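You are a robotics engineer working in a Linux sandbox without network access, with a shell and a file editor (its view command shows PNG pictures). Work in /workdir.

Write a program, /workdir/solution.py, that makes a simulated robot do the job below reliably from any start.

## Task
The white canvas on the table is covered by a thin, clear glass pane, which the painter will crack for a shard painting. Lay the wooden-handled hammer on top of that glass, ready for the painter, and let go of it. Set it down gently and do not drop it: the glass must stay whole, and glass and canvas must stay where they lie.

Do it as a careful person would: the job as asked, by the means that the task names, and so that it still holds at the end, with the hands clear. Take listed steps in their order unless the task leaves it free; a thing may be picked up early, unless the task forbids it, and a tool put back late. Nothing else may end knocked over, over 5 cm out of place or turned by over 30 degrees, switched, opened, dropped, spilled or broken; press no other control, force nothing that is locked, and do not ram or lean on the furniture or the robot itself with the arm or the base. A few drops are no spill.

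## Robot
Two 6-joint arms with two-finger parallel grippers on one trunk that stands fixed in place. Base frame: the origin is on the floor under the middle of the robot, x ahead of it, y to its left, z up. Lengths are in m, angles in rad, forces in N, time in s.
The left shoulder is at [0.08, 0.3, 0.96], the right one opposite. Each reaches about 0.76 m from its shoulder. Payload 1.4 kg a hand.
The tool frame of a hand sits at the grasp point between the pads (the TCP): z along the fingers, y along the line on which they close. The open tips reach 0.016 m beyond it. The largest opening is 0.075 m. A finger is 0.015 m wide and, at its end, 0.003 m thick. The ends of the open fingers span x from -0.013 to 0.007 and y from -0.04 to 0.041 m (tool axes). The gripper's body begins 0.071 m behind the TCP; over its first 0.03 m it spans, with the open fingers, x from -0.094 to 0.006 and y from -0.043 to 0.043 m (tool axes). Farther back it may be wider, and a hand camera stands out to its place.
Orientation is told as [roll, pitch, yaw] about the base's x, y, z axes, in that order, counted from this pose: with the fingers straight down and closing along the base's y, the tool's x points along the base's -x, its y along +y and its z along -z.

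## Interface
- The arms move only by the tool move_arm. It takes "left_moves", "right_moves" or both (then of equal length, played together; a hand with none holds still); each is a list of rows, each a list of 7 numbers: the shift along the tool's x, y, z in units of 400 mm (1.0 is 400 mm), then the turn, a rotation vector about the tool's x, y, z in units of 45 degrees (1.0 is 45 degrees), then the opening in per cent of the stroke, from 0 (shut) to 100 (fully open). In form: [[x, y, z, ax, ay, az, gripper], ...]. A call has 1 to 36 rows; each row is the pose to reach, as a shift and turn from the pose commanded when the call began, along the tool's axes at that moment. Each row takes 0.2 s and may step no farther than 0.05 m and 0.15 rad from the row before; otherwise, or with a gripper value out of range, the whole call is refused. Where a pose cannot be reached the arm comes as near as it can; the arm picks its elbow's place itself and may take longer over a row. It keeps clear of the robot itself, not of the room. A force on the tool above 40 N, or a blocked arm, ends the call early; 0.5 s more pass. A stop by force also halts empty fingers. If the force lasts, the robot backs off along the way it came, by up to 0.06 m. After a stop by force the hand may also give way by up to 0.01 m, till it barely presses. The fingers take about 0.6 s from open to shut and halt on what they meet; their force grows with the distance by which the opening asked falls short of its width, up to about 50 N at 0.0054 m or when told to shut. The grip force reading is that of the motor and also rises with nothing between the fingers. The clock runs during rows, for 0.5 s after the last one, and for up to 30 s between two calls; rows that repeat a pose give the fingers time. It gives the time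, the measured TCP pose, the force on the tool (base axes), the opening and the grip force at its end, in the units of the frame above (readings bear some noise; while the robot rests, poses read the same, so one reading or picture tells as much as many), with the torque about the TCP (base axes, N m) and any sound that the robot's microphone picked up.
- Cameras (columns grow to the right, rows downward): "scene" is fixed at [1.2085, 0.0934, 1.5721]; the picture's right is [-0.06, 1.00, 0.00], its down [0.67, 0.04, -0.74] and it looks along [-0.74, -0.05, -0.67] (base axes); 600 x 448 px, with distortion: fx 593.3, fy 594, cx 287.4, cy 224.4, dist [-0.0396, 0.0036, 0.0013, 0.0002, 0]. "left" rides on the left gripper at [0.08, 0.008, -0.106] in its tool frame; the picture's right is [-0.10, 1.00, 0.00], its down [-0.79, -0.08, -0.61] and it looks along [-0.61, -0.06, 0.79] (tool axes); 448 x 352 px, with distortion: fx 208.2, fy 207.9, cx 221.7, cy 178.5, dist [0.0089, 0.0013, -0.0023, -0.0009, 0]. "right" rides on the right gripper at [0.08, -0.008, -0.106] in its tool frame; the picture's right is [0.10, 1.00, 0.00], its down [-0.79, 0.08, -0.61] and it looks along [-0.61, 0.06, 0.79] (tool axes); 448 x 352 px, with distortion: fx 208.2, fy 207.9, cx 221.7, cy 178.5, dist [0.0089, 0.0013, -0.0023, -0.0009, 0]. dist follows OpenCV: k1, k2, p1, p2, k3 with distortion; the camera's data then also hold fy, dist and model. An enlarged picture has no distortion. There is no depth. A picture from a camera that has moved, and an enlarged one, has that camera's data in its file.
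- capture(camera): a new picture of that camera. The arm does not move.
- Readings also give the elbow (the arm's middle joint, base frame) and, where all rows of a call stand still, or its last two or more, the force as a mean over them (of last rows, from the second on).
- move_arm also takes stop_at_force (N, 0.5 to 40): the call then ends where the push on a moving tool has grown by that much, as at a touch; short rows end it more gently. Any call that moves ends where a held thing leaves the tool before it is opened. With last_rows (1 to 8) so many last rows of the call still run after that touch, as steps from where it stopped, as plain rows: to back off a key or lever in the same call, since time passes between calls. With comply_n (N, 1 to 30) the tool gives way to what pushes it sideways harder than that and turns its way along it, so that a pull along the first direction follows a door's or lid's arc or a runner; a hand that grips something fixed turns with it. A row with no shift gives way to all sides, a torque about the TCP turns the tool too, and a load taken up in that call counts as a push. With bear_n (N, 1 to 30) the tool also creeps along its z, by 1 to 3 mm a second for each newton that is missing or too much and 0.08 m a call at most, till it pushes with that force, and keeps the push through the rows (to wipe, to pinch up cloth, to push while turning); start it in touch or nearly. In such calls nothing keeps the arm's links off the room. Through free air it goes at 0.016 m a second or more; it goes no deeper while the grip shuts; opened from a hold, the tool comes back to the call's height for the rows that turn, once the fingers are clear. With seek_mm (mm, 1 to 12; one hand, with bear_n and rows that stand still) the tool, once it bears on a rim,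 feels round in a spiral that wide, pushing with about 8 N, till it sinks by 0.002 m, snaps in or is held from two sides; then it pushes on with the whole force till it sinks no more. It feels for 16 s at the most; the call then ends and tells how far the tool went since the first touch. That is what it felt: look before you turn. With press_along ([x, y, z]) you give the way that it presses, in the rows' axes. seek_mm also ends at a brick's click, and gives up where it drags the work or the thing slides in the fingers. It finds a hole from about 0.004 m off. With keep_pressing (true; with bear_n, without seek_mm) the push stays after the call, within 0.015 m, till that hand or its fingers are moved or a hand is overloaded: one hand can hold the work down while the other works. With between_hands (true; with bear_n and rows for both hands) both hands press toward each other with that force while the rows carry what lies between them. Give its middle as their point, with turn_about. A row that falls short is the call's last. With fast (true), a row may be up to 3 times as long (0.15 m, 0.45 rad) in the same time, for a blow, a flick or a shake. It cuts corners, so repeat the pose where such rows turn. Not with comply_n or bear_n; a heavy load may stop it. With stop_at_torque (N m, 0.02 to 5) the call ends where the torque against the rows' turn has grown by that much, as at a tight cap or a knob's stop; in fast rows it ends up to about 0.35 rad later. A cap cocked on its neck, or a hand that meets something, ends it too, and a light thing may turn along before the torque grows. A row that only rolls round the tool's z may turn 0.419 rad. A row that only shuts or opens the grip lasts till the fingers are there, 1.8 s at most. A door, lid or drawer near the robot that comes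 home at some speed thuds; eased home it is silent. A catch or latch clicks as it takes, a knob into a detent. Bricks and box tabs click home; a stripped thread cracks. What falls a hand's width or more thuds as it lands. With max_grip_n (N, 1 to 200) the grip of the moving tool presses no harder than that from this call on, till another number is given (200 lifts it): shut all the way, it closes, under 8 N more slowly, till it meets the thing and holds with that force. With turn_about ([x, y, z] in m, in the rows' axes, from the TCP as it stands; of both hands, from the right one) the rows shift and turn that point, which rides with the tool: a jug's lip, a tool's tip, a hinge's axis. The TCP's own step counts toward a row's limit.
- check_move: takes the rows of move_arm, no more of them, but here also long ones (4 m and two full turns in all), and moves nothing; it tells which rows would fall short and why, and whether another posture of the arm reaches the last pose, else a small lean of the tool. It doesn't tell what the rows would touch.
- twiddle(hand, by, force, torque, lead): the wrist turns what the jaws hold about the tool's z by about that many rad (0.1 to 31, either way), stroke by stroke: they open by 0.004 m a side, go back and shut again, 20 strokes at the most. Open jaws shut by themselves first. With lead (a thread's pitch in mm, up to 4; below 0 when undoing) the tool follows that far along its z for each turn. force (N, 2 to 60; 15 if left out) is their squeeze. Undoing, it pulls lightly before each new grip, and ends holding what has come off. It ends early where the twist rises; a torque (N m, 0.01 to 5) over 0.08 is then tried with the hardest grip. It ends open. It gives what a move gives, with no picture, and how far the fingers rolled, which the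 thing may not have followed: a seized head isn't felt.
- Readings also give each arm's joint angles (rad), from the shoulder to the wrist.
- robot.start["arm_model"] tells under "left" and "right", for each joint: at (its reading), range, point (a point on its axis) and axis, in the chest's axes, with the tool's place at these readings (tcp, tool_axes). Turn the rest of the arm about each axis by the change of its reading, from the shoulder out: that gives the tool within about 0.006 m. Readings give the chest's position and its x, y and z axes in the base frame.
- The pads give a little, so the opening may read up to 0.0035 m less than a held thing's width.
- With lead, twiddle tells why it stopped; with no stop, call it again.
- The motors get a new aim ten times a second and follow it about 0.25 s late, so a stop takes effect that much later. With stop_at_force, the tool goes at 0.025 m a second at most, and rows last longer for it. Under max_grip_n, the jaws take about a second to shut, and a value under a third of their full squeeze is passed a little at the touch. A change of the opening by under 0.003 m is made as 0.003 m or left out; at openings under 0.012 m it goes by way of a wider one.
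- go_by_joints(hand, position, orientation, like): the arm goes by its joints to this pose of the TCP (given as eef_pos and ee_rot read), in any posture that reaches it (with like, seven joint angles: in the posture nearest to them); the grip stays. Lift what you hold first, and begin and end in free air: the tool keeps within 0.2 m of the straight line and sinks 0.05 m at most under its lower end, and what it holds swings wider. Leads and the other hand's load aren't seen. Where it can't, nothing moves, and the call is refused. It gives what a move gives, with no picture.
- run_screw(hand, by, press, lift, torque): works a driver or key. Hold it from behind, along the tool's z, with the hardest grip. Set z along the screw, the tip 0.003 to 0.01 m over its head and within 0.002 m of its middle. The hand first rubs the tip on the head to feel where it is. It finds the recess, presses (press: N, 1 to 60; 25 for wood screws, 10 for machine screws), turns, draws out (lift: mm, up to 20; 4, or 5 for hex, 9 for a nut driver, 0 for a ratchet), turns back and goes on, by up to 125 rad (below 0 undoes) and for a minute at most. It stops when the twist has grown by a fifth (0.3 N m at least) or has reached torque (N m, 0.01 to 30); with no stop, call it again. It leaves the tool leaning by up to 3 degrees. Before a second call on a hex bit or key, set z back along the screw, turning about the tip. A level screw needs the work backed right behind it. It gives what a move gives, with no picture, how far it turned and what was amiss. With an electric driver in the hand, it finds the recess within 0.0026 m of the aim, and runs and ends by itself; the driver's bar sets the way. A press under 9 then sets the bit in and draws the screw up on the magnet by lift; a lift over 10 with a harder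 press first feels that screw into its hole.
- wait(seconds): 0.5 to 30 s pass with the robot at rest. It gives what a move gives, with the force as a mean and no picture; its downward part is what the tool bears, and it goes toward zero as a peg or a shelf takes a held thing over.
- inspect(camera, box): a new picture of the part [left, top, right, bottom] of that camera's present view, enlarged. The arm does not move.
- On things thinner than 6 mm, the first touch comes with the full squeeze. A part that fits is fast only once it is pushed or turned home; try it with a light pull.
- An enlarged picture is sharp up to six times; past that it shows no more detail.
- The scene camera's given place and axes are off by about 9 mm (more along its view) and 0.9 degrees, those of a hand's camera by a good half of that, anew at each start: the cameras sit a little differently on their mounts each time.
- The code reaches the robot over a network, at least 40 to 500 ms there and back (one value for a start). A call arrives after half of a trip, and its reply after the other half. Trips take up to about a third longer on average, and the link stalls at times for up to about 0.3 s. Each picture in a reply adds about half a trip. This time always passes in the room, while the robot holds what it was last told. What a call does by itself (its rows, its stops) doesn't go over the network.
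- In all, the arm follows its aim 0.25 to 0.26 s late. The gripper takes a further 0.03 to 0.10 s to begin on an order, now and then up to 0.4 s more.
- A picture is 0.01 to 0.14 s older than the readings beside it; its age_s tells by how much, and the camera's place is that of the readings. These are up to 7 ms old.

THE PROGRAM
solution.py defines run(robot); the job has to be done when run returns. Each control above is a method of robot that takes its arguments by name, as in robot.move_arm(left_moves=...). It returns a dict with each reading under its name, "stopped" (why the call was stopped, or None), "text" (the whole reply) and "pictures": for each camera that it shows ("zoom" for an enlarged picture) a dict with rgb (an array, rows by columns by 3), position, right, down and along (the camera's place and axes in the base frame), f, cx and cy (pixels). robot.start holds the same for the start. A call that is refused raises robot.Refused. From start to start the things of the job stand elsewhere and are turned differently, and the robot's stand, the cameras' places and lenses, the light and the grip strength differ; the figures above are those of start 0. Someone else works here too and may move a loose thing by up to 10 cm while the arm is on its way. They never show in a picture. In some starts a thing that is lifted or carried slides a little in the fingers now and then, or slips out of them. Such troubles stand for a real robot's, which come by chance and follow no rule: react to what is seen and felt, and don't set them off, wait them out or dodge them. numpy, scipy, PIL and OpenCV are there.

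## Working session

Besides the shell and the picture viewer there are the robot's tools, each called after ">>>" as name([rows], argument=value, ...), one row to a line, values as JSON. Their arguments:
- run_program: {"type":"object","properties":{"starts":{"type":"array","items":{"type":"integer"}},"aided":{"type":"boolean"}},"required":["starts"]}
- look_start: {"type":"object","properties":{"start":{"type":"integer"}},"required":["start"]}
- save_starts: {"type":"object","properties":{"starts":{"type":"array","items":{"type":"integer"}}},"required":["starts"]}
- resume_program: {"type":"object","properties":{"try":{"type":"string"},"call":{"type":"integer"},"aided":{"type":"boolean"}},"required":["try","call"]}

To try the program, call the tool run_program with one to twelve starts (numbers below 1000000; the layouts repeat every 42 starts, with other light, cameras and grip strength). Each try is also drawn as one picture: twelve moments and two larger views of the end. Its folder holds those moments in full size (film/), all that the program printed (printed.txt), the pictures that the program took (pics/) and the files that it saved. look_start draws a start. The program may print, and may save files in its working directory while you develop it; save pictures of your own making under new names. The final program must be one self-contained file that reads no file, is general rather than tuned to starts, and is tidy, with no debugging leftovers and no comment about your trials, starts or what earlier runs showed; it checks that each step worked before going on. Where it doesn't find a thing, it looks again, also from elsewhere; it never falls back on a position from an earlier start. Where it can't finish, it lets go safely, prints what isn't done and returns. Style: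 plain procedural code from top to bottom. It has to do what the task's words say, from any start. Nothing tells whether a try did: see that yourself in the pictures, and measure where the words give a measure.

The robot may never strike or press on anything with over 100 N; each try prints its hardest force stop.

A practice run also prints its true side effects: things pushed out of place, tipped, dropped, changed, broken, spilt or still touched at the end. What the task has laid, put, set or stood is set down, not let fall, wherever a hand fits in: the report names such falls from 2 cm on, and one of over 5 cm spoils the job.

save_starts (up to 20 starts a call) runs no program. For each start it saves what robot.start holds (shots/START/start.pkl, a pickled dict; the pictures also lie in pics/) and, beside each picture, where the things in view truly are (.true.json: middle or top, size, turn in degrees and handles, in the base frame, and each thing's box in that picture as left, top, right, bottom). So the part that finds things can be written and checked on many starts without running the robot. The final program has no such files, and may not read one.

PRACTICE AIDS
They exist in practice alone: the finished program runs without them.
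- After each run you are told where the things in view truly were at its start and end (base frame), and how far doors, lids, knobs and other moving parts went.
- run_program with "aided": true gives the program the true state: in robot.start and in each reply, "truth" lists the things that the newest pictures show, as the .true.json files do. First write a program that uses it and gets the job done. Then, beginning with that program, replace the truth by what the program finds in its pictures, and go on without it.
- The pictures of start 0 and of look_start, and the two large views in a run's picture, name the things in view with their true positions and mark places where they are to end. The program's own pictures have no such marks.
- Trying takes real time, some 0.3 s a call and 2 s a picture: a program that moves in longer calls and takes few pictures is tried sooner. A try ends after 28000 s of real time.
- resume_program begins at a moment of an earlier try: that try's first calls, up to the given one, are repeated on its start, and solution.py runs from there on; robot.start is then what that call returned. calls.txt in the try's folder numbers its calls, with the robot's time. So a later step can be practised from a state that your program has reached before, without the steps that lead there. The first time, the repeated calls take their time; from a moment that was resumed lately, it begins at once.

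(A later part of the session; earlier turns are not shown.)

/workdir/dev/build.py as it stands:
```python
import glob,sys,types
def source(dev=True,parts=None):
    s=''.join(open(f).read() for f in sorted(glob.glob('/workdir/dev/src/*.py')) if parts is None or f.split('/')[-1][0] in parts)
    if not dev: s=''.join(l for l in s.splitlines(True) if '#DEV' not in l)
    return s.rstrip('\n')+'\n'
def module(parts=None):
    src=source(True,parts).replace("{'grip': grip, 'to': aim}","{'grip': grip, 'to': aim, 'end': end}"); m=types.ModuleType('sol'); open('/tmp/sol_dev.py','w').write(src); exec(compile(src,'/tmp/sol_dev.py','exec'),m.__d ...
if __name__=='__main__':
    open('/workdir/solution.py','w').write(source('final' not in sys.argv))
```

```bash
cd /workdir; cat dev/src/d*.py dev/src/e*.py
```

```text
# ---------------------------------------------------------------- moving an arm

# A posture is (swing about the base, wrist's radius, TCP's height, tilt, lean, roll).
BASE = {'left': np.array([.06, .3, .96]), 'right': np.array([.06, -.3, .96])}
SHOULDER, UPPER_ARM, FOREARM, WRIST_LINK = .02, .264, .2522, .074
ELBOW_ZERO, WRIST_LIMIT, LEAN_LIMIT, ROLL_LIMIT = .2375, 1.53, 1.5, 2.05
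WRIST = np.array([-.0435, 0., -.1666])  # in the tool's axes
DOWN = np.diag([-1., 1., -1.])
STROKE = .075
HAND_RADII = np.array([0] * 4 + [.008] * 12 + [.04, .02])
TRAVEL_HEIGHT = GLASS_TOP + .07
PARK_SWING = 1.25
MOST_LAG = np.array([.06, .025, .06, .2, .12, .12])


def posture_of(side, pose):
    """The posture that puts the hand at a pose; works on arrays of poses too."""
    position, rotation = pose
    wrist = position + rotation @ WRIST - BASE[side]
    swing = np.arctan2(wrist[..., 1], wrist[..., 0])
    c, s = np.cos(swing)[..., None], np.sin(swing)[..., None]
    ahead = c * rotation[..., 0, :] + s * rotation[..., 1, :]
    across = c * rotation[..., 1, :] - s * rotation[..., 0, :]
    tilt = np.arctan2(ahead[..., 2], -rotation[..., 2, 2])
    back = -np.cos(tilt)[..., None] * ahead - np.sin(tilt)[..., None] * rotation[..., 2, :]
    return np.stack([swing, np.hypot(wrist[..., 0], wrist[..., 1]), position[..., 2], tilt,
                     np.arcsin(across[..., 2]), np.arctan2(-back[..., 1], back[..., 0])], -1)


def pose_of(side, posture):
    swing, radius, height, tilt, lean, roll = posture
    rotation = turn('ZY', [swing, -tilt]) @ DOWN @ turn('XZ', [-lean, roll])
    position = BASE[side] + radius * np.array([np.cos(swing), np.sin(swing), 0]) - rotation @ WRIST
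    return np.r_[position[:2], height], rotation


def arm_limits(posture):
    """How much farther out the wrist could go (m), and how much farther down it could bend."""
    _, radius, height, tilt, lean, roll = np.moveaxis(posture, -1, 0)
    rise = (-WRIST[2] * np.cos(tilt) * np.cos(lean)
            - WRIST[0] * (np.sin(tilt) * np.cos(roll) - np.cos(tilt) * np.sin(lean) * np.sin(roll)))
    out = radius - SHOULDER - WRIST_LINK * np.sin(tilt)
    up = height + rise + WRIST_LINK * np.cos(tilt) - BASE['left'][2]
    bend = np.arccos(np.clip((out ** 2 + up ** 2 - UPPER_ARM ** 2 - FOREARM ** 2)
                             / (2 * UPPER_ARM * FOREARM), -1, 1))
    slope = np.arctan2(up, out) + np.arctan2(FOREARM * np.sin(bend),
                                             UPPER_ARM + FOREARM * np.cos(bend))
    wrist_bend = np.pi / 2 - tilt + slope - bend - ELBOW_ZERO
    return np.sqrt((UPPER_ARM + FOREARM - .0015) ** 2 - up ** 2) - out, WRIST_LIMIT - wrist_bend


def within_reach(posture):
    """The nearest posture that the joints allow."""
    posture = np.array(posture, float)
    posture[4:] = np.clip(posture[4:], (-LEAN_LIMIT, -ROLL_LIMIT), (LEAN_LIMIT, ROLL_LIMIT))
    for _ in range(4):
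        posture[1] += min(arm_limits(posture)[0], 0)
        posture[3] -= min(arm_limits(posture)[1], 0)
    return posture


def undersides(side, pose, opening):
    """The low points of a hand: fingertip corners, gripper body, wrist and, last, the camera."""
    half, body = opening / 2 + .002, max(opening / 2 + .026, .043)
    points = np.array([(x, y, .016) for x in (.007, -.013) for y in (-half, half)]
                      + [(x, y, z) for x in (.006, -.044, -.094) for y in (-body, body)
                         for z in (-.067, -.1)]
                      + [WRIST, (.08, .008 * np.sign(BASE[side][1]), -.106)])
    return pose[0][..., None, :] + points @ pose[1].swapaxes(-1, -2) - np.outer(HAND_RADII, UP)


def new_arm(robot, side):
    """What is kept of an arm: its command, its goal, the lag between, and its camera's mount."""
    arm = {'robot': robot, 'side': side, 'reply': robot.start, 'opening': STROKE,
           'lag': np.zeros(6), 'mount': np.zeros(3), 'fingers_shown': .5}
    start_afresh(arm)
    return arm


def hand_pose(arm):
    reply, side = arm['reply'], arm['side']
    return np.array(reply[side + '_eef_pos']), turn('xyz', reply[side + '_ee_rot']) @ DOWN


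def start_afresh(arm):
    """Go on from where the hand is, keeping only the lead that holds it up."""
    arm['command'] = arm['goal'] = posture_of(arm['side'], hand_pose(arm))
    arm['lag'], arm['push'] = np.maximum(arm['lag'], 0) * (0, 0, 1, 1, 0, 0), 0.


def follow(arm, postures, speed=1., rest=0):
    """Move smoothly through the postures. Returns whether the move ran to its end."""
    side = arm['side']
    corners = np.array([arm['command']] + [posture + arm['lag'] for posture in postures])
    path = np.vstack([np.linspace(a, b, 6) for a, b in zip(corners, corners[1:])])
    path = np.array([within_reach(posture) for posture in path])
    poses = [pose_of(side, posture) for posture in path]
    steps = [max(np.linalg.norm(b[0] - a[0]) / .03,
                 Rotation.from_matrix(a[1].T @ b[1]).magnitude() / .09) + 1e-9
             for a, b in zip(poses, poses[1:])]
    along = np.r_[0, np.cumsum(steps)]
    share = np.linspace(0, 1, 1 + int(np.ceil(along[-1] / speed)))[1:]
    share = np.r_[share * share * (3 - 2 * share), np.ones(rest)]
    path = np.array([np.interp(share * along[-1], along, values) for values in path.T]).T
    for first in range(0, len(path), 20):
        origin, axes = pose_of(side, arm['command'])
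        rows = []
        for posture in path[first:first + 20]:
            position, rotation = pose_of(side, posture)
            twist = Rotation.from_matrix(axes.T @ rotation).as_rotvec()
            rows.append([*(axes.T @ (position - origin) / .4), *(twist / (np.pi / 4)),
                         100 * arm['opening'] / STROKE])
        try:
            arm['reply'] = arm['robot'].move_arm(**{side + '_moves': rows})
        except arm['robot'].Refused:
            say('!! refused')  #DEV
            start_afresh(arm)
            return False
        arm['command'] = posture
        trace(arm, postures[-1])  #DEV
        if arm['reply']['stopped'] or 'out of reach' in arm['reply']['text']:
            start_afresh(arm)
            return False
    arm['goal'] = np.array(postures[-1])
    return True


def learn_lag(arm, gain=1., lowering=True):
    """Add what the soft joints fell short by to the lead that the command keeps."""
    error = within_reach(arm['goal']) - posture_of(arm['side'], hand_pose(arm))
    if not lowering:
        error[2] = max(error[2], 0)
    arm['lag'] = np.clip(arm['lag'] + gain * error, -MOST_LAG, MOST_LAG)
    return max(np.abs(error * (.6, 1, 1, .15, .15, .1)))


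def settle(arm, tolerance=.003, lowering=True):
    """Correct the command until the hand reads what it should."""
    for _ in range(4):
        if learn_lag(arm, .9, lowering) < tolerance:
            break
        if not follow(arm, [arm['goal']], .4):
            return False
    return True


def set_opening(arm, opening):
    """Open or shut the fingers, and tell the width at which they came to rest."""
    arm['opening'] = opening
    follow(arm, [arm['goal']], rest=4)
    return arm['reply'][arm['side'] + '_width']


def travel(arm, target):
    """Take the empty hand to a posture: up first, across well above everything, then down."""
    way = np.linspace(arm['goal'], target, 8)
    for posture in way:
        lowest = undersides(arm['side'], pose_of(arm['side'], posture), STROKE)[:, 2].min()
        posture[2] += max(TRAVEL_HEIGHT - lowest, 0)
    arm['lag'] = arm['lag'] * (0, 0, 1, .5, 0, 0)
    if way[0, 2] - arm['goal'][2] > .01:
        follow(arm, way[:1], .6)
        settle(arm, .012)
    arrived = follow(arm, way[1:]) and settle(arm, .012)
    if arrived and way[-1, 2] - target[2] > .002:
        arrived = follow(arm, [target], .5)
    return arrived and settle(arm, .005)


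def park(arm, swing=PARK_SWING):
    """Fold the arm away to its own side, out of the scene camera's way.

    The last step names the pose outright, so that errors in the kept command don't add up.
    """
    target = np.array([swing * np.sign(BASE[arm['side']][1]), .25, 1., .25, 0, 0])
    if np.abs(target - arm['goal']).max() < .02:
        return
    if not any(travel(arm, target) for _ in range(4)):
        return
    position, rotation = pose_of(arm['side'], target)
    try:
        arm['reply'] = arm['robot'].go_by_joints(
            hand=arm['side'], position=list(position),
            orientation=list(Rotation.from_matrix(rotation @ DOWN).as_euler('xyz')))
        arm.update(command=target, goal=target, lag=np.zeros(6))
    except arm['robot'].Refused:
        pass


def feel_down(arm, expected, patience, slack=.035):
    """Sink in small steps until the hand stays put though its command goes on down.

    Returns the height at which it met something, or None once it is the slack below the expected
    height.  Higher up it is more patient: friction in the joints can hold it for a few steps.
    """
    step, heights = .004, []
    while len(heights) < 40 and follow(arm, [arm['goal'] - (0, 0, step, 0, 0, 0)]):
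        heights.append(hand_pose(arm)[0][2])
        steps = patience + int(np.clip((heights[-1] - expected - .004) / step, 0, 3))
        if len(heights) > steps and np.ptp(heights[-1 - steps:]) < .2 * step * steps:
            arm['push'] = step * steps
            gap = np.array([0, 0, heights[-1] - arm['goal'][2], 0, 0, 0])
            arm['goal'], arm['lag'] = arm['goal'] + gap, arm['lag'] - gap
            return heights[-1]
        if heights[-1] < expected - slack:
            break
        if len(heights) > 1 and heights[-2] - heights[-1] > .5 * step:
            learn_lag(arm, np.array([.5, .5, 0, .3, .3, .3]))
    return None


def ease(arm, share=1.):
    """Take back a share of the push with which the hand met something."""
    arm['lag'] = arm['lag'] + (0, 0, share * arm['push'], 0, 0, 0)
    arm['push'] *= 1 - share


# ---------------------------------------------------------------- planning

HEAD_CORNERS = np.array([(.157, HEAD_HALF), (.141, HEAD_HALF), (.155, -HEAD_HALF),
                         (.146, -HEAD_HALF), (.161, 0)])
HANDLE_POINTS = np.array([(BUTT, .015), (BUTT, -.015)] + [(x, 0) for x in (-.11, -.06, -.01, .04, .09)])
HAMMER_OUTLINE = np.vstack([HEAD_CORNERS, HANDLE_POINTS])
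FRICTION_RADIUS = .11  # how widely the hammer's weight is spread about its point of balance
CARRY_RISE = .05
SWEEP_GAP = .016
LONGEST_ARM = SHOULDER + UPPER_ARM + FOREARM + WRIST_LINK


def make_grip(side, kind, point, bearing, tilt, roll=0., opening=STROKE, cost=0., pull=None):
    """A hand's pose in the hammer's axes, with its fingertips just above the table.

    bearing is the way the fingers point, seen from above; the angles are in degrees.
    A grip that pinches has its TCP at the point.  One that only pushes has its lowest fingertip
    there, and a pull: the direction in which the hand moves, and that in which the hammer follows.
    """
    rotation = turn('ZY', np.radians([bearing, -tilt])) @ DOWN @ turn('z', np.radians(roll))
    shape = undersides(side, (np.zeros(3), rotation), opening)
    tip = shape[shape[:2, 2].argmin()]
    position = np.r_[point, .002 - HALF_THICK - tip[2]]
    if pull is not None:
        position += (-tip[0], -tip[1], .009 * (kind == 'hook'))
    camera = shape[-1] + position
    over_hammer = abs(camera[1]) < .04 and abs(camera[0]) < .185
    room = camera[2] - (HALF_THICK if over_hammer else -HALF_THICK)
    cost += np.inf if room < .004 else .8 * np.exp(-(room - .004) / .008)
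    sideways = turn('z', np.radians(bearing))[:, 1] * np.sign(roll) * (kind == 'sweep')
    return {'side': side, 'kind': kind, 'pose': (position, rotation), 'opening': opening,
            'cost': cost, 'point': np.array(point), 'pull': pull, 'tip': tip @ rotation,
            'sideways': sideways}


def carrying_grips(side):
    """Level grips on the handle near the point of balance."""
    return [make_grip(side, 'carry', (x, 0), bearing, tilt, cost=cost)
            for x, cost in ((.07, .15), (BALANCE, 0), (.1, .05), (.115, .2))
            for bearing in (0, 180) for tilt in (0, 12, 24, 32, 38, 43, 47, 50)]


def dragging_grips(side):
    """Level grips that only draw the hammer along: on the handle, or on an end of the head."""
    grips = [make_grip(side, 'drag', (x, 0), bearing, tilt, cost=2 * (.05 - x))
             for x in (-.14, -.1, -.06, -.02, .02, .05)
             for bearing in (0, 180) for tilt in (0, 15, 28, 38, 45, 50)]
    for tilt in (25, 38, 45, 50):
        for askew in range(-30, 31, 10):
            twisted = (askew / 16) ** 2
            grips += [make_grip(side, 'drag', (x, 0), 180 + askew, tilt, 0, .056, .2 + twisted)
                      for x in (.1, .112) if tilt > 40]
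            grips += [make_grip(side, 'drag', (HEAD, end * y), askew - 90 * end, tilt, 0, .05,
                                cost + twisted)
                      for end in (-1, 1) for y, cost in ((.042, .2), (.052, .6))]
    return grips


def hooking_grips(side):
    """A fingertip hooked over the head. Rolling lifts the camera, so the hand can tilt farther."""
    return [make_grip(side, 'hook', (HEAD - depth, end * .028), 180 + askew, tilt, end * roll,
                      STROKE if roll else .056, cost + (askew / 55) ** 2 + (tilt - 45) / 40, (0, 0))
            for tilt, roll in ((50, 0), (50, 15), (55, 25), (55, 45), (60, 35), (60, 50), (64, 32))
            for askew in range(-40, 41, 10) for end in (-1, 1)
            for depth, cost in ((.035, .6), (.028, 1.1))]


def sweeping_grips(side):
    """The hand on its side, with the straight edge of its lower finger at a corner of the head.

    It pushes sideways and somewhat backward, and friction takes the head along.
    """
    grips = []
    for bearing in range(0, 360, 6):
        for way in (-1, 1):
            axes = turn('z', np.radians(bearing))[:2, :2] * (1, way)
            corner = HEAD_CORNERS[(HEAD_CORNERS @ axes[:, 1]).argmin()]
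            beyond, beside = ((HANDLE_POINTS - corner) @ axes).T
            pull = bearing + way * np.array([114, 105])
            grips += [make_grip(side, 'sweep', corner + overlap * axes[:, 0], bearing, tilt,
                                way * roll, opening, cost + (tilt - 50) / 60, pull)
                      for overlap, cost in ((.028, 1.), (.021, 1.3), (.014, 2.2))
                      for tilt, roll, opening in ((50, 45, STROKE), (56, 45, STROKE), (62, 50, STROKE),
                                                  (69, 70, .05), (75, 78, .06))
                      if np.maximum(beyond - overlap - .02, beside - .03).min() > 0]
    return grips


def usable(family):
    return [grip for side in BASE for grip in family(side) if grip['cost'] < np.inf]


def lying(places, surface):
    """The hammer's pose, or poses, when it lies flat at these places."""
    places = np.asarray(places, float)
    position = np.concatenate([places[..., :2], 0 * places[..., :1] + surface + HALF_THICK], -1)
    return position, Rotation.from_rotvec(places[..., 2:] * UP).as_matrix()


def place_of(pose):
    return np.r_[pose[0][:2], np.arctan2(pose[1][1, 0], pose[1][0, 0])]


def compose(outer, inner):
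    return outer[0] + outer[1] @ inner[0], outer[1] @ inner[1]


def tipped(pose, angle):
    """A pose in the axes of a lying hammer, after the hammer has tipped up on its head."""
    rotation, pivot = turn('y', angle), np.array([HEAD, 0, -HALF_THICK])
    return compose((pivot - rotation @ pivot, rotation), pose)


def nearness(margin, scale, weight):
    """A cost that grows as a margin shrinks, and is infinite once it is used up."""
    return np.where(margin < 0, np.inf, weight * np.exp(-np.abs(margin) / scale))


def strain(grip, hammers, glass, tip=0.):
    """How near this grip on a hammer at these poses comes to the arm's limits or the canvas."""
    hands = compose(hammers, tipped(grip['pose'], tip))
    postures = posture_of(grip['side'], hands)
    swing, radius, _, _, lean, roll = np.abs(postures.T)
    raised = postures + (0, 0, CARRY_RISE * (grip['kind'] == 'carry'), 0, 0, 0)
    costs = (nearness(arm_limits(postures)[0], .008, .8) + nearness(radius - .27, .04, .4)
             + nearness(arm_limits(raised)[1] - .08, .1, .4) + nearness(1.3 - swing, .15, .3)
             + nearness(1.1 - lean, .2, .3) + nearness(1.85 - roll, .2, .3))
    free = costs < np.inf
    shape = undersides(grip['side'], (hands[0][free], hands[1][free]), grip['opening'])
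    above = shape[..., 2] - GLASS_TOP + .02 * (HAND_RADII == 0) * (hammers[0][free, 2:] > GLASS_TOP)
    gap = np.maximum(outside(glass, CANVAS_HALF, shape) - HAND_RADII, 2 * above).min(-1)
    costs[free] += nearness(gap, .012, 2.7) + nearness(gap, .004, 4.)
    return costs


def canvas_room(places, glass):
    """How far a hammer at these places stays from the canvas."""
    return outside(glass, CANVAS_HALF, to_base(places, HAMMER_OUTLINE)).min(-1)


def edge_room(places, table):
    """How much room a hammer at these places has to the table's edge; its butt may stick out."""
    edges = np.roll(table, -1, 0) - table
    inward = np.c_[-edges[:, 1], edges[:, 0]] / np.linalg.norm(edges, axis=1)[:, None]
    inside = (to_base(places, HAMMER_OUTLINE) @ inward.T - (table * inward).sum(1)).min(-1)
    return (inside - np.interp(HAMMER_OUTLINE[:, 0], (BUTT, 0), (-.07, .025))).min(-1)


def glass_margins(places, glass):
    """How far the hammer's head, and how far all of it, lies inside the glass's edge."""
    return [-outside(glass, GLASS_HALF, to_base(places, points)).max(-1)
            for points in (HEAD_CORNERS, HAMMER_OUTLINE)]


def end_cost(places, glass):
    """How poor these places are for the hammer to end at."""
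    head, whole = glass_margins(places, glass)
    off_centre = np.linalg.norm(places[..., :2] - glass[:2], axis=-1)
    return ((np.maximum(.035 - head, 0) / .011) ** 2 + np.maximum(.035 - whole, 0) / .017
            + (off_centre / .085) ** 2)


def grid(*axes):
    return np.stack(np.meshgrid(*axes, indexing='ij'), -1).reshape(-1, len(axes))


def carrying_moves(glass, table):
    """For each carrying grip: where best to take the hammer, and what the rest of the job costs."""
    headings = np.radians(np.arange(0, 360, 10))
    on_glass = grid(np.arange(-.09, .091, .01), np.arange(-.09, .091, .01), headings)
    on_glass[:, :2] += glass[:2]
    on_glass = on_glass[end_cost(on_glass, glass) < 18]
    on_table = grid(np.arange(.3, .9, .025), np.arange(-.6, .7, .025), headings[::2])
    room = np.minimum(canvas_room(on_table, glass), edge_room(on_table, table)) - .035
    on_table, cramped = on_table[room > 0], nearness(room[room > 0], .02, .5)
    ends, glass_poses = end_cost(on_glass, glass), lying(on_glass, GLASS_TOP)
    moves = []
    for grip in usable(carrying_grips):
        tips = (0., .08, .15) if grip['pose'][1][0, 2] < -.65 else (0.,)
        costs = np.array([strain(grip, glass_poses, glass, tip) + ends + 6 * tip for tip in tips])
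        tip, best = np.unravel_index(costs.argmin(), costs.shape)
        moves.append({'grip': grip, 'to': on_glass[best], 'surface': GLASS_TOP, 'tip': tips[tip],
                      'cost': 1 + grip['cost'] + costs.min()})
    if len(on_table):
        table_poses = lying(on_table, TABLE)
        strains = np.array([strain(move['grip'], table_poses, glass) for move in moves])
        for _ in range(2):
            onward = (strains + [[move['cost']] for move in moves]).min(0) + cramped
            for move, there in zip(moves, strains):
                total = 1 + move['grip']['cost'] + there + onward
                if total.min() < move['cost']:
                    move.update(to=on_table[total.argmin()], surface=TABLE, tip=0., cost=total.min())
    return [move for move in moves if move['cost'] < np.inf]


def drawn(place, point, lengths, directions, turns):
    """The hammer's places once a point of it has been moved, and it has turned about that point."""
    held = to_base(place, point)[0] + lengths[:, None] * np.c_[np.cos(directions), np.sin(directions)]
    places = np.c_[held, place[2] + turns]
    places[:, :2] = to_base(places, -point)[:, 0]
    return places


def pushed(place, grip, lengths):
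    """The hammer's places once it has been pushed that far at one point, trailing behind it."""
    x, y = grip['point'] - (BALANCE, 0)
    direction = np.radians(grip['pull'][1])
    lever, angle = np.hypot(x, y), wrap(np.arctan2(y, x) - direction)
    decay = np.exp(-lengths * lever / (FRICTION_RADIUS ** 2 + lever ** 2))
    turns = 2 * np.arctan(np.tan(angle / 2) * decay) - angle
    return drawn(place, grip['point'], lengths, np.full(len(lengths), place[2] + direction), turns)


def pulls_of(grip, place, glass, table):
    """The free ways to draw the hammer with a grip: where it is aimed, where it ends, the cost."""
    if grip['pull'] is None:
        pulls = grid([.05, .09, .13, .17], np.arange(16) * np.pi / 8, [-.6, -.3, 0, .3, .6])
    else:
        pulls = grid([.03, .045, .06, .08, .1, .13], [place[2] + np.radians(grip['pull'][0])], [0])
    from_canvas = min(canvas_room(place, glass) - .005, .025)
    from_edge = min(edge_room(place, table) - .005, .025)
    free = np.ones(len(pulls), bool)
    for share in (.3, .65, 1.):
        lengths, directions, turns = (pulls * (share, 1, share)).T
        aims = drawn(place, grip['point'], lengths, directions, turns)
        ends = aims if grip['pull'] is None else pushed(place, grip, lengths)
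        costs, room = strain(grip, lying(aims, TABLE), glass), edge_room(ends, table)
        free &= ((costs < np.inf) & (canvas_room(ends, glass) > from_canvas)
                 & (room > min(from_edge, -.03)))
    costs += 2 * lengths + .6 * np.abs(turns) + 250 * np.maximum(from_edge - room, 0)
    return aims[free], ends[free], costs[free]


def remoteness(places, glass):
    """How hard the hammer's head and its nearest part are to reach, as a distance."""
    points, distances = to_base(places, np.vstack([[HEAD, 0], HAMMER_OUTLINE])), []
    for base in BASE.values():
        distance = np.linalg.norm(points - base[:2], axis=-1)
        hands = points + (base[:2] - points) * .1 / distance[..., None]
        distances.append(distance + .4 * np.clip(.07 - outside(glass, CANVAS_HALF, hands), 0, .14))
    distances = np.min(distances, 0)
    return .3 * distances[..., 0] + .7 * distances.min(-1)


def ranked(grips, hammer, glass):
    """Of grips paired with their costs, those that can be made on this hammer, cheapest first."""
    starts = []
    for cost, grip in grips:
        position, rotation = compose(hammer, grip['pose'])
        if np.linalg.norm(position + rotation @ WRIST - BASE[grip['side']]) < LONGEST_ARM:
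            starts.append((cost + strain(grip, (hammer[0][None], hammer[1][None]), glass)[0], grip))
    return sorted((start for start in starts if start[0] < 12), key=lambda start: start[0])


def drawing_move(place, grips, followers, budget, glass, table):
    """The first of a chain of moves that draws the hammer to where a follower can take it.

    grips and followers come paired with their costs.  The most promising chain is extended, as
    often as the budget allows; if none gets there, the one that gains the most is taken.
    """
    least = min(cost for cost, _ in followers)
    chains, visited, best = [(0., 0., place, None)], set(), {'cost': np.inf}
    while chains and budget and chains[-1][0] < best['cost']:
        _, spent, start, first = chains.pop()
        starts, budget = ranked(grips, lying(start, TABLE), glass), budget - 1
        options = [(spent + 1 + cost + effort, end, first or {'grip': grip, 'to': aim})
                   for cost, grip in starts[:20] + starts[20::1 + len(starts) // 60]
                   for aim, end, effort in zip(*pulls_of(grip, start, glass, table))]
        if not options:
            continue
        costs, ends, firsts = map(np.array, zip(*sorted(options, key=lambda option: option[0])))
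        poses, left = lying(ends, TABLE), remoteness(ends, glass)
        gained = remoteness(place, glass) - left
        totals = costs + np.min([np.where(gained > .005, 80 - 400 * np.minimum(gained, .05), np.inf)]
                                + [cost + strain(grip, poses, glass) for cost, grip in followers], 0)
        if totals.min() < best['cost']:
            best = dict(firsts[totals.argmin()], surface=TABLE, tip=0., cost=totals.min())
        hopes = costs + least + 3 + 400 * np.maximum(left - .655, 0)
        for chain in zip(hopes, costs, ends, firsts):
            cell = tuple(np.round(chain[2] / (.012, .012, .1)))
            if cell not in visited:
                visited.add(cell)
                chains.append(chain)
        chains.sort(key=lambda chain: -chain[0])
    say('search', budget, len(chains), best['cost'])  #DEV
    return best


def plan(hammer, glass, table, failed):
    """The best next move of the hammer, or None; grips like those that failed cost more."""
    def doubt(grip):
        alike = [other for other in failed if np.abs(other['pose'][1] - grip['pose'][1]).max() < .2
                 and (other['side'], other['kind']) == (grip['side'], grip['kind'])]
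        return .4 * len(alike) ** 2

    def priced(grips):
        return [(grip['cost'] + doubt(grip), grip) for grip in grips]

    carries = carrying_moves(glass, table)
    if not carries:
        return None
    followers = [(move['cost'] + doubt(move['grip']), move['grip']) for move in carries]
    moves = [dict(move, cost=cost + strain(grip, (hammer[0][None], hammer[1][None]), glass)[0])
             for move, (cost, grip) in zip(carries, followers)]
    least = min(move['cost'] for move in carries)
    if hammer[0][2] < GLASS_TOP and min(move['cost'] for move in moves) > least + 1.2:
        place, pinches = place_of(hammer), priced(usable(dragging_grips))
        moves.append(drawing_move(place, pinches, followers, 3, glass, table))
        if moves[-1]['cost'] > least + 4:
            followers += [(least + 1.8 + cost, grip) for cost, grip in pinches]
        pushers = priced(usable(hooking_grips) + usable(sweeping_grips))
        budget = 1 if moves[-1]['cost'] < 12 else 200
        moves.append(drawing_move(place, pushers, followers, budget, glass, table))
    best = min(moves, key=lambda move: move['cost'])
    return best if best['cost'] < np.inf else None
```

```bash
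cd /workdir; cat dev/src/f*.py dev/src/g*.py
```

```text
# ---------------------------------------------------------------- finding things

LOOKS = [('scene', PARK_SWING), ('scene', 1.6), ('left', -.5), ('right', .5),
         ('left', .1), ('right', -.1)]  # camera, swing of the arms
MOST_MOVES, MOST_PLACINGS, MOST_SETBACKS = 26, 3, 4


def corrected(picture, change):
    """The picture with its camera shifted and turned a little."""
    rotation = Rotation.from_rotvec(change[3:]).as_matrix()
    return dict(picture, position=picture['position'] + change[:3],
                **{axis: rotation @ picture[axis] for axis in ('right', 'down', 'along')})


def calibrated(picture, sightings):
    """The scene picture with its camera moved to agree with what the hands have seen.

    A sighting is a point in the base frame and the scene camera's pixel for it.
    """
    change, spread = np.zeros(6), np.array([.007, .007, .007, .014, .014, .014])
    if sightings:
        points, pixels = map(np.array, zip(*sightings))
        for _ in range(2):
            now = project(corrected(picture, change * spread), points)
            slopes = np.array([project(corrected(picture, (change + nudge) * spread), points) - now
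                               for nudge in np.eye(6) * .01]).reshape(6, -1) / .01
            change = np.linalg.solve(slopes @ slopes.T + 3. ** 2 * len(points) * np.eye(6),
                                     slopes @ ((pixels - now).ravel() + slopes.T @ change))
    return corrected(picture, change * spread)


def hammer_guess(picture, glass):
    """The pose, on the glass or on the table, at which a picture most likely shows the hammer."""
    place = spot_hammer(picture)
    higher, eye = place.copy(), picture['position']
    higher[:2] += (eye[:2] - place[:2]) * (GLASS_TOP - TABLE) / (eye[2] - TABLE)
    on_glass = outside(glass, CANVAS_HALF, to_base(higher, [BALANCE, 0]))[0] < 0
    return lying(higher, GLASS_TOP) if on_glass else lying(place, TABLE)


def hammer_in_scene(picture, guess):
    """The pose of the lying hammer near a guess in a scene picture, or None."""
    spread = np.array([.006, .006, 1e-4, 1e-3, 1e-3, .04])
    pose, shown = fit_shape(picture, hammer_parts(), guess, spread, (2.5, 1.5, 1.), guess[0])
    note('scene', picture, pose, shown)  #DEV
    if 'hammer' in BLIND and pose[0][2] < GLASS_TOP: return None  #DEV
    return pose if shown > .45 else None


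def take_picture(robot, camera='scene'):
    return snap(robot, camera)  #DEV
    return robot.capture(camera=camera)['pictures'][camera]


def learn_mount(arm, picture):
    """Learn from the fingers in a picture how far the hand's camera sits off its given place."""
    hand, width = hand_pose(arm), arm['reply'][arm['side'] + '_width']
    hidden = np.zeros(picture['rgb'].shape[:2], bool)
    hidden[int(project(picture, hand[0] - .035 * hand[1][:, 2])[1]):] = True
    fingers, shown = fit_shape(picture, finger_parts(width), hand, np.repeat([.007, .002], 3),
                               (8, 5, 3, 2, 1.2), hand[0], hidden)
    if shown > arm['fingers_shown']:
        arm.update(fingers_shown=shown, mount=(hand[0] - fingers[0]) @ hand[1])
    say('mount', shown, arm['mount'] * 1e3)  #DEV


def hammer_from_hand(arm, picture, guess, doubt):
    """The hammer's pose in a picture from a hand, or None; doubt is the guess's likely error."""
    hand = hand_pose(arm)
    picture = dict(picture, position=picture['position'] + hand[1] @ arm['mount'])
    hidden = gripper_mask(picture, hand, arm['reply'][arm['side'] + '_width'])
    spread = np.array([doubt, doubt, .6 * doubt, 2 * doubt, 2 * doubt, 2 * doubt])
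    blurs = [blur for blur in (12, 8, 5, 3, 2, 1.2) if blur < 600 * doubt]
    pose, shown = fit_shape(picture, hammer_parts(), guess, spread, blurs, hand[0], hidden)
    note('hand', picture, pose, shown, guess, hidden, hand, doubt)  #DEV
    return pose if shown > .45 + 5 * doubt else None


def along_hammer(pose, x):
    return pose[0] + x * pose[1][:, 0]


def survey(arm, hammer):
    """Look at the hammer from a hand held well above it; returns its pose as seen, or None."""
    base = BASE[arm['side']]
    head, middle = along_hammer(hammer, HEAD) - base, hammer[0] - base
    target = head if np.hypot(*head[:2]) < np.hypot(*middle[:2]) + .05 else (head + 2 * middle) / 3
    target = .75 * target + .25 * middle
    distance = np.hypot(*target[:2])
    for back, rise in ((.07, .105), (.11, .135)):
        tilt = np.interp(distance, (.4, .55, .75), (.35, .52, .8))
        posture = np.array([np.arctan2(target[1], target[0]), 0, hammer[0][2] + rise, tilt, 0, 0])
        posture[1] = max(distance - back + WRIST[2] * np.sin(tilt) - WRIST[0] * np.cos(tilt), .27)
        posture[1] += min(arm_limits(posture)[0] - .012, 0)
        travel(arm, within_reach(posture))
        picture = take_picture(arm['robot'], arm['side'])
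        if arm['fingers_shown'] < .8:
            learn_mount(arm, picture)
        seen = hammer_from_hand(arm, picture, (hammer[0] + .008 * UP, hammer[1]), .028)
        if seen is not None:
            return seen
    return None


def flattened(seen, like):
    """The pose seen from a hand, laid flat at the height of another."""
    place = place_of(seen)
    place[:2] = along_hammer(seen, BALANCE)[:2]
    place[:2] = to_base(place, [-BALANCE, 0])[0]
    return lying(place, like[0][2] - HALF_THICK)


def apart(first, second):
    """The most that the head or the butt differs between two poses of the hammer."""
    return max(np.linalg.norm(along_hammer(first, x) - along_hammer(second, x))
               for x in (HEAD, BUTT))


def picture_from(arms, camera, swing):
    """A picture from the scene camera with both arms parked, or from a hand held high."""
    for side, arm in arms.items():
        if side != camera:
            park(arm, swing if camera == 'scene' else PARK_SWING)
    if camera != 'scene':
        travel(arms[camera], np.array([swing, .3, 1.15, .55, 0, 0]))
    return take_picture(arms['left']['robot'], camera)


def glass_and_table(picture):
    glass = find_glass(picture)
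    say('glass', glass, DEBUG)  #DEV
    if 'glass' in BLIND and picture['position'][0] > 1: return {}  #DEV
    return {} if glass is None else {'glass': glass, 'table': find_table(picture, glass)}


def look_around(arms, sightings):
    """The glass, the table and the hammer, or None if one of them shows from nowhere."""
    view = {}
    for camera, swing in LOOKS:
        taken = picture_from(arms, camera, swing)
        picture = calibrated(taken, sightings) if camera == 'scene' else taken
        view = view or glass_and_table(picture)
        if not view:
            continue
        guess = hammer_guess(picture, view['glass'])
        if camera == 'scene':
            hammer = hammer_in_scene(picture, guess)
        else:
            hammer = hammer_from_hand(arms[camera], picture, guess, .02)
        if hammer is not None:
            return dict(view, hammer=flattened(hammer, guess),
                        scene=taken if camera == 'scene' else None)
    return None


def matched(arm, view, seen, sightings):
    """The view, brought into agreement with the hammer's pose as a hand has seen it.

    Returns None if the hammer has been moved in between.
    """
    hammer = flattened(seen, view['hammer'])
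    if view['scene'] is None:
        return dict(view, hammer=hammer)
    for _ in range(2):
        picture = calibrated(take_picture(arm['robot']), sightings)
        again = hammer_in_scene(picture, view['hammer'])
        if again is not None and apart(again, view['hammer']) < .012:
            sightings.append((along_hammer(hammer, BALANCE),
                              project(picture, along_hammer(again, BALANCE))))
            return dict(view, hammer=hammer, **glass_and_table(calibrated(view['scene'], sightings)))
        park(arm)
    return None


# ---------------------------------------------------------------- moving the hammer

def raised(posture, height):
    return posture + (0, 0, height, 0, 0, 0)


def sidestep(grip, distance):
    """A sweeping grip's pose, shifted toward the hammer; any other grip's pose as it is."""
    return grip['pose'][0] + distance * grip['sideways'], grip['pose'][1]


def approach(arm, grip, seen, looks):
    """Bring the hand to just above a grip.  Returns the hammer's pose as seen from there, or None.

    The hand looks first; within so many looks it must find the hammer where it expected it.
    """
    side, arm['opening'] = arm['side'], grip['opening']
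    for _ in range(looks):
        hover = compose(seen, sidestep(grip, .04))
        if not travel(arm, within_reach(posture_of(side, hover) + (0, -.018, .05, 0, 0, 0))):
            return None
        seen = hammer_from_hand(arm, take_picture(arm['robot'], side), seen, .012)
        if seen is None:
            return None
        if np.linalg.norm(compose(seen, sidestep(grip, .04))[0] - hover[0]) < .025:
            break
    else:
        return None
    target = posture_of(side, compose(seen, sidestep(grip, -SWEEP_GAP)))
    say('target', target, 'reach', arm_limits(target))  #DEV
    for height in (.035, .016):
        if not follow(arm, [raised(target, height)], .4):
            return None
        learn_lag(arm, .8)
    return seen


def land(arm, grip, seen):
    """Lower the fingertips onto what the hammer lies on. Returns whether they got there."""
    expected = compose(seen, grip['pose'])[0][2]
    sweeping = grip['kind'] == 'sweep'
    touch = feel_down(arm, expected, 3, .008 if sweeping else .035)
    say('touch', touch, 'expected', expected - .002)  #DEV
    snap(arm['robot'], arm['side'], 'touch')  #DEV
    return (touch is not None or sweeping) and hand_pose(arm)[0][2] < expected + .015


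def pinch(arm):
    """Shut the fingers. Returns whether the hammer is between them."""
    ease(arm, .7)
    width = set_opening(arm, 0)
    ease(arm)
    say('width', width)  #DEV
    return .006 < width < .036


def holding(arm):
    return arm['opening'] == 0 and arm['reply'][arm['side'] + '_width'] > .005


def sweep(arm, grip, shift, seen):
    """Push the hammer along in short strides, watching that the fingertip stays low."""
    side, sideways = arm['side'], seen[1] @ grip['sideways']
    count = int(np.ceil(np.linalg.norm(shift) / .014))
    strides = [None, (SWEEP_GAP + .005) * sideways] + [np.r_[shift, 0] / count] * count
    ease(arm)
    for index, stride in enumerate(strides):
        seen = hammer_from_hand(arm, take_picture(arm['robot'], side), seen, .011) or seen
        position, rotation = hand_pose(arm)
        error = seen[0] + seen[1] @ np.r_[grip['point'], -.006] - position - rotation @ grip['tip']
        ahead = rotation[:, 2] * (1, 1, 0)
        say('sweep error', np.round(1e3 * np.array([error @ ahead, error @ sideways, error[2]])))  #DEV
        if stride is None:
            stride = np.clip(error @ ahead + .003, 0, .012) * ahead
        goal, rotation = pose_of(side, arm['goal'])
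        goal += stride + .7 * np.clip(error[2], -.01, .01) * UP
        goal[2] = max(goal[2], position[2] - .014)
        posture = within_reach(posture_of(side, (goal, rotation)))
        if not (follow(arm, [posture], .3) and settle(arm, .004, lowering=False)):
            return False
        seen = seen[0] + (index > 1) * stride, seen[1]
    snap(arm['robot'], 'scene', 'swept')  #DEV
    return True


def way_between(grip, start, end):
    """Places for the hammer that keep the gripping hand on an arc about its arm's base."""
    base, (point, rotation) = BASE[grip['side']][:2], grip['pose']
    bearing = np.arctan2(-rotation[1, 0], -rotation[0, 0])
    polar = []
    for place in (start, end):
        x, y = to_base(place, point[:2])[0] - base
        polar.append([np.arctan2(y, x), np.hypot(x, y), wrap(place[2] + bearing - np.arctan2(y, x))])
    polar = np.array(polar)
    length = np.linalg.norm((polar[1] - polar[0]) * (polar[:, 1].max(), 1, .2))
    swing, radius, aslant = np.linspace(*polar, 2 + int(length / .05)).T
    outward = np.c_[np.cos(swing), np.sin(swing)]
    places = np.c_[base + radius[:, None] * outward, aslant + swing - bearing]
    places[:, :2] = to_base(places, -point[:2])[:, 0]
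    too_near = np.maximum(.22 - to_base(places, [BUTT, 0])[:, 0, 0], 0)
    places[1:-1, :2] += (too_near[:, None] * outward)[1:-1]
    return places


def postures_along(arm, grip, hammer, places, surface, tip=0.):
    """The hand's postures with the held hammer at these places, allowing for the arm's sag."""
    start = posture_of(arm['side'], compose(hammer, grip['pose']))
    postures = posture_of(arm['side'], compose(lying(places, surface), tipped(grip['pose'], tip)))
    postures[:, 2] += .07 * np.maximum(postures[:, 1] - start[1], 0)
    return postures + arm['goal'] - start


def set_down(arm, expected, slack=.035):
    """Lower the held hammer until it rests, and again if the arm backed off from a stop."""
    for _ in range(3):
        if feel_down(arm, expected, 4, slack) is not None:
            return True
        if hand_pose(arm)[0][2] < expected + .012:
            break
    return False


def carry(arm, move, hammer, glass):
    """Take the held hammer to the move's place and set it down. Returns whether it got there.

    If the arm is stopped on the way, the hammer is set down where it is.
    """
    grip = move['grip']
    places = way_between(grip, place_of(hammer), move['to'])
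    if grip['kind'] == 'drag':
        height = TABLE + .008
    elif canvas_room(places, glass).min() < .05:
        height = TABLE + CARRY_RISE
    else:
        height = TABLE + .03
    way = postures_along(arm, grip, hammer, places, height)
    down = postures_along(arm, grip, hammer, places, move['surface'], move['tip'])[-1]
    clearance = height - move['surface']
    for index, posture in enumerate([*way, raised(down, clearance)]):
        arrived = any(follow(arm, [posture], .5 if index else .35) for _ in range(2))
        if arrived and index in (0, len(way)):
            arrived = settle(arm, .005, lowering=index > 0)
        else:
            learn_lag(arm, .7, lowering=False)
        if grip['kind'] == 'carry' and CHECK: snap(arm['robot'], 'scene', 'way')  #DEV
        if not holding(arm):
            return False
        if not arrived:
            set_down(arm, way[0, 2] - (height - GLASS_TOP), .05)
            return False
    if clearance > .02:
        follow(arm, [raised(down, min(clearance - .015, .015))], .25)
    ok = set_down(arm, down[2]); say('set down', hand_pose(arm)[0][2] if ok else None, 'expected', down[2], 'lag', arm['lag'])  #DEV
    if grip['kind'] == 'carry': snap(arm['robot'], 'scene', 'down')  #DEV
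    return ok  #DEV
    return set_down(arm, down[2])


def let_go(arm, opening):
    """Open the fingers where they are, and lift the hand clear."""
    if arm['opening'] < opening:
        ease(arm, .5)
        set_opening(arm, opening)
    ease(arm)
    follow(arm, [raised(arm['goal'], .045)], .35)
    settle(arm, .012)


def make_move(arm, move, seen, view, looks):
    """Make one planned move of the hammer. Returns whether every step of it worked."""
    grip, hammer = move['grip'], view['hammer']
    seen = approach(arm, grip, seen, looks)
    if seen is None or not land(arm, grip, seen):
        return False
    if grip['kind'] == 'sweep':
        return sweep(arm, grip, move['to'][:2] - hammer[0][:2], seen)
    hammer = flattened(seen, hammer)
    if grip['kind'] == 'hook':
        places = way_between(grip, place_of(hammer), move['to'])
        return follow(arm, raised(postures_along(arm, grip, hammer, places, TABLE)[1:], -.002), .25)
    return pinch(arm) and carry(arm, move, hammer, view['glass'])


def laid_well(view, placings):
    """Whether the hammer lies on the glass, as far inside its edge as the arms can manage."""
    if view['hammer'][0][2] < GLASS_TOP:
        return False
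    head, whole = glass_margins(place_of(view['hammer']), view['glass'])
    say('margins', head, whole)  #DEV
    if head < .004 or whole > .004 or placings >= MOST_PLACINGS:
        return head >= .004
    moves = carrying_moves(view['glass'], view['table'])
    best = min(moves, key=lambda move: move['cost'], default=None)
    return best is None or glass_margins(best['to'], view['glass'])[1] < whole + .03


def next_move(arms, view, sightings, failed):
    """Look at the hammer from close by, and plan. Returns the move, the view and what the hand saw.

    The move is None if there is none, and the view too if the hammer isn't where it was.
    """
    move = plan(view['hammer'], view['glass'], view['table'], failed)
    head = along_hammer(view['hammer'], HEAD)
    side = move['grip']['side'] if move else min(BASE, key=lambda s: np.linalg.norm(head - BASE[s]))
    seen = survey(arms[side], view['hammer'])
    view = seen and matched(arms[side], view, seen, sightings)
    move = view and plan(view['hammer'], view['glass'], view['table'], failed)
    if view: say('PLAN', describe(move))  #DEV
    if move and move['grip']['side'] != side:
        park(arms[side])
        seen = survey(arms[move['grip']['side']], view['hammer'])
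    return move, view, seen


def run(robot):
    arms = {side: new_arm(robot, side) for side in BASE}
    sightings, failed, placings, setbacks = [], [], 0, 0
    for attempt in range(MOST_MOVES + 1):
        view = look_around(arms, sightings)
        if view and laid_well(view, placings):
            trouble = None
            break
        trouble = 'the hammer did not get onto the glass' if view else 'glass or hammer not found'
        if attempt == MOST_MOVES or setbacks == MOST_SETBACKS:
            break
        move, view, seen = next_move(arms, view, sightings, failed) if view else (None, None, None)
        if not (move and seen):
            setbacks += 1
            continue
        arm, setbacks = arms[move['grip']['side']], 0
        if not make_move(arm, move, seen, view, 2 if failed else 1):
            failed.append(move['grip'])
            say('FAILED')  #DEV
        elif move['surface'] == GLASS_TOP:
            placings += 1
        let_go(arm, move['grip']['opening'])
        arm['opening'] = STROKE
    for arm in arms.values():
        park(arm)
    print(f'Not done: {trouble}.' if trouble else 'The hammer lies on the glass.')


import pickle  #DEV
CHECK, BLIND = False, ()  #DEV
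np.set_printoptions(precision=3, suppress=True, linewidth=200)  #DEV
LOG, TRUTH, FITS, CLOCK = open('log.txt', 'w'), {}, [], [0.]  #DEV
def say(*a):  #DEV
    print(f'{CLOCK[0]:6.1f}', *[round(float(x), 3) if isinstance(x, (float, np.floating)) else np.array(x) if isinstance(x, tuple) else x for x in a], file=LOG, flush=True)  #DEV
def trace(arm, goal):  #DEV
    r, h = arm['reply'], arm['side']; m = posture_of(h, hand_pose(arm)); CLOCK[0] = r['time_s']  #DEV
    odd = [l for l in r['text'].split('\n') if any(w in l.lower() for w in ('short', 'sound', 'heard', 'microphone'))]  #DEV
    say('   .', h[0], m, 'err', np.round((goal - m) * 1000).astype(int), 'lead', np.round((arm['command'] - m) * 1000).astype(int), 'F', np.round(r[h + '_ft_force']).astype(int), r[h + '_width'])  #DEV
    if odd or r['stopped']: say('!!', r['stopped'], odd)  #DEV
def snap(robot, camera, tag=None):  #DEV
    r = robot.capture(camera=camera)  #DEV
    for t in r.get('truth') or []: TRUTH[t['name']] = t  #DEV
    if tag and 'tack hammer' in TRUTH: t = TRUTH['tack hammer']; say('truth', tag, t['centre'], t['yaw'] - 90, t['tilt'], t['foot_top_z'])  #DEV
    if tag and tag != 'way': FITS.append(dict(kind=tag, picture=r['pictures'][camera], pose=None, shown=0, truth=dict(TRUTH), t=CLOCK[0])); pickle.dump(FITS, open('fits.pkl', 'wb'))  #DEV
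    return r['pictures'][camera]  #DEV
def note(kind, picture, pose, shown, guess=None, hidden=None, hand=None, doubt=None):  #DEV
    FITS.append(dict(kind=kind, picture=picture, pose=pose, shown=shown, guess=guess, hidden=hidden, hand=hand, doubt=doubt, truth=dict(TRUTH), t=CLOCK[0])); pickle.dump(FITS, open('fits.pkl', 'wb'))  #DEV
    out = [f'fit {kind} #{len(FITS) - 1}', shown, pose[0], round(np.degrees(place_of(pose)[2]))]  #DEV
    if guess is not None: out += ['vs guess', np.round(guess[1].T @ (pose[0] - guess[0] + (pose[1] - guess[1]) @ [BALANCE, 0, 0]) * 1000), np.degrees(Rotation.from_matrix(guess[1].T @ pose[1]).as_rotvec()).round(1)]  #DEV
    if 'tack hammer' in TRUTH:  #DEV
        t = TRUTH['tack hammer']; true = np.array(t['centre']), turn('z', np.radians(t['yaw'] - 90))  #DEV
        out += ['vs truth', np.round(true[1].T @ (pose[0] - true[0] + (pose[1] - true[1]) @ [BALANCE, 0, 0]) * 1000), np.degrees(Rotation.from_matrix(true[1].T @ pose[1]).as_rotvec()).round(1), 'tilt', t['tilt'], t['foot_top_z']]  #DEV
    say(*out)  #DEV
def describe(m):  #DEV
    if m is None: return None  #DEV
    g = m['grip']; p, R = g['pose']; z = R[:, 2]  #DEV
    return f"{g['side'][0]}:{g['kind']}({p[0]:.3f},{p[1]:.3f} b{np.degrees(np.arctan2(z[1],z[0])):.0f} t{np.degrees(np.arccos(-z[2])):.0f} sl{np.degrees(np.arcsin(R[2,1])):.0f})->{'G' if m['surface']>.87 else 'T'}({m['to'][0]:.2f},{m['to'][1]:.2f},{np.degrees(wrap(m['to'][2])):.0f}){' tip%.2f'%m['tip'] if m['tip'] else ''} c{m['cost']:.1f}"  #DEV
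```

```bash
cd /workdir; python3 dev/build.py && python3 -c "import ast;ast.parse(open('solution.py').read())" && echo ok; cat dev/sum.py | head -40
```

```text
ok
"""python3 dev/sum.py NNN [starts]: one line per move"""
import sys,glob,re,numpy as np
run=sys.argv[1]; only=sys.argv[2:]
for d in sorted(glob.glob(f'/workdir/runs/{run}_start*'),key=lambda d:int(d.split('start')[-1])):
    s=d.split('start')[-1]
    if only and s not in only: continue
    print('==',s,f'(L{int(s)%42})',end=''); way=[]; last=None
    for l in open(d+'/log.txt'):
        w=l.split()
        if len(w)<2 or w[1]=='.': continue
        l=re.sub(r' +',' ',l.strip()); rest=l.split(' ',1)[1]
        if w[1]=='PLAN': print('\n',w[0],rest[5:],end=' |'); way=[]
        elif w[1]=='touch': print(' t%s'%('None' if w[2]=='None' else '%+d'%round(1000*(float(w[2])-float(w[4])))),end='')
        elif w[1]=='sweep': v=re.findall(r'-?\d+',l.split('error')[1]); print(f' {v[0]}/{v[2]}',end='')
        elif w[1]=='width': print(' w'+w[2],end='')
        elif w[1]=='FAILED': print(' FAILED',end='')
        elif w[1]=='!!': print(' !!'+('reach' if 'out of reach' in l else rest[2:70]),end='')
        elif w[1]=='margins': print(' margins',w[2],w[3],end='')
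        elif w[1]=='set':
            print(' down%s'%('None' if w[3]=='None' else '%+d'%round(1000*(float(w[3])-float(w[5])))),end='')
            if way: print(' low',' '.join(way),end='')
        elif w[1]=='truth':
            v=[float(x) for x in re.findall(r'-?\d+\.?\d*',l.split(w[2],1)[1])]
            if w[2]=='way': way.append('%d'%round(1000*(v[5]-.858)))
            elif w[2] in('swept','touch') and v[:4]!=last: print(f' @({v[0]:.3f},{v[1]:.3f},{v[3]:.0f})',end=''); last=v[:4]
            elif w[2]=='down' and v[:4]!=last: print(f' tilt{v[4]:.0f}',end=''); last=v[:4]
        elif w[1]=='fit' and float(w[4])<(.7 if w[2]=='hand' else .6): print(f' [{w[2]}{w[3]} {w[4]}]',end='')
        elif w[1]=='glass' and 'None' in l: print(' [no glass]',end='')
    print()
```

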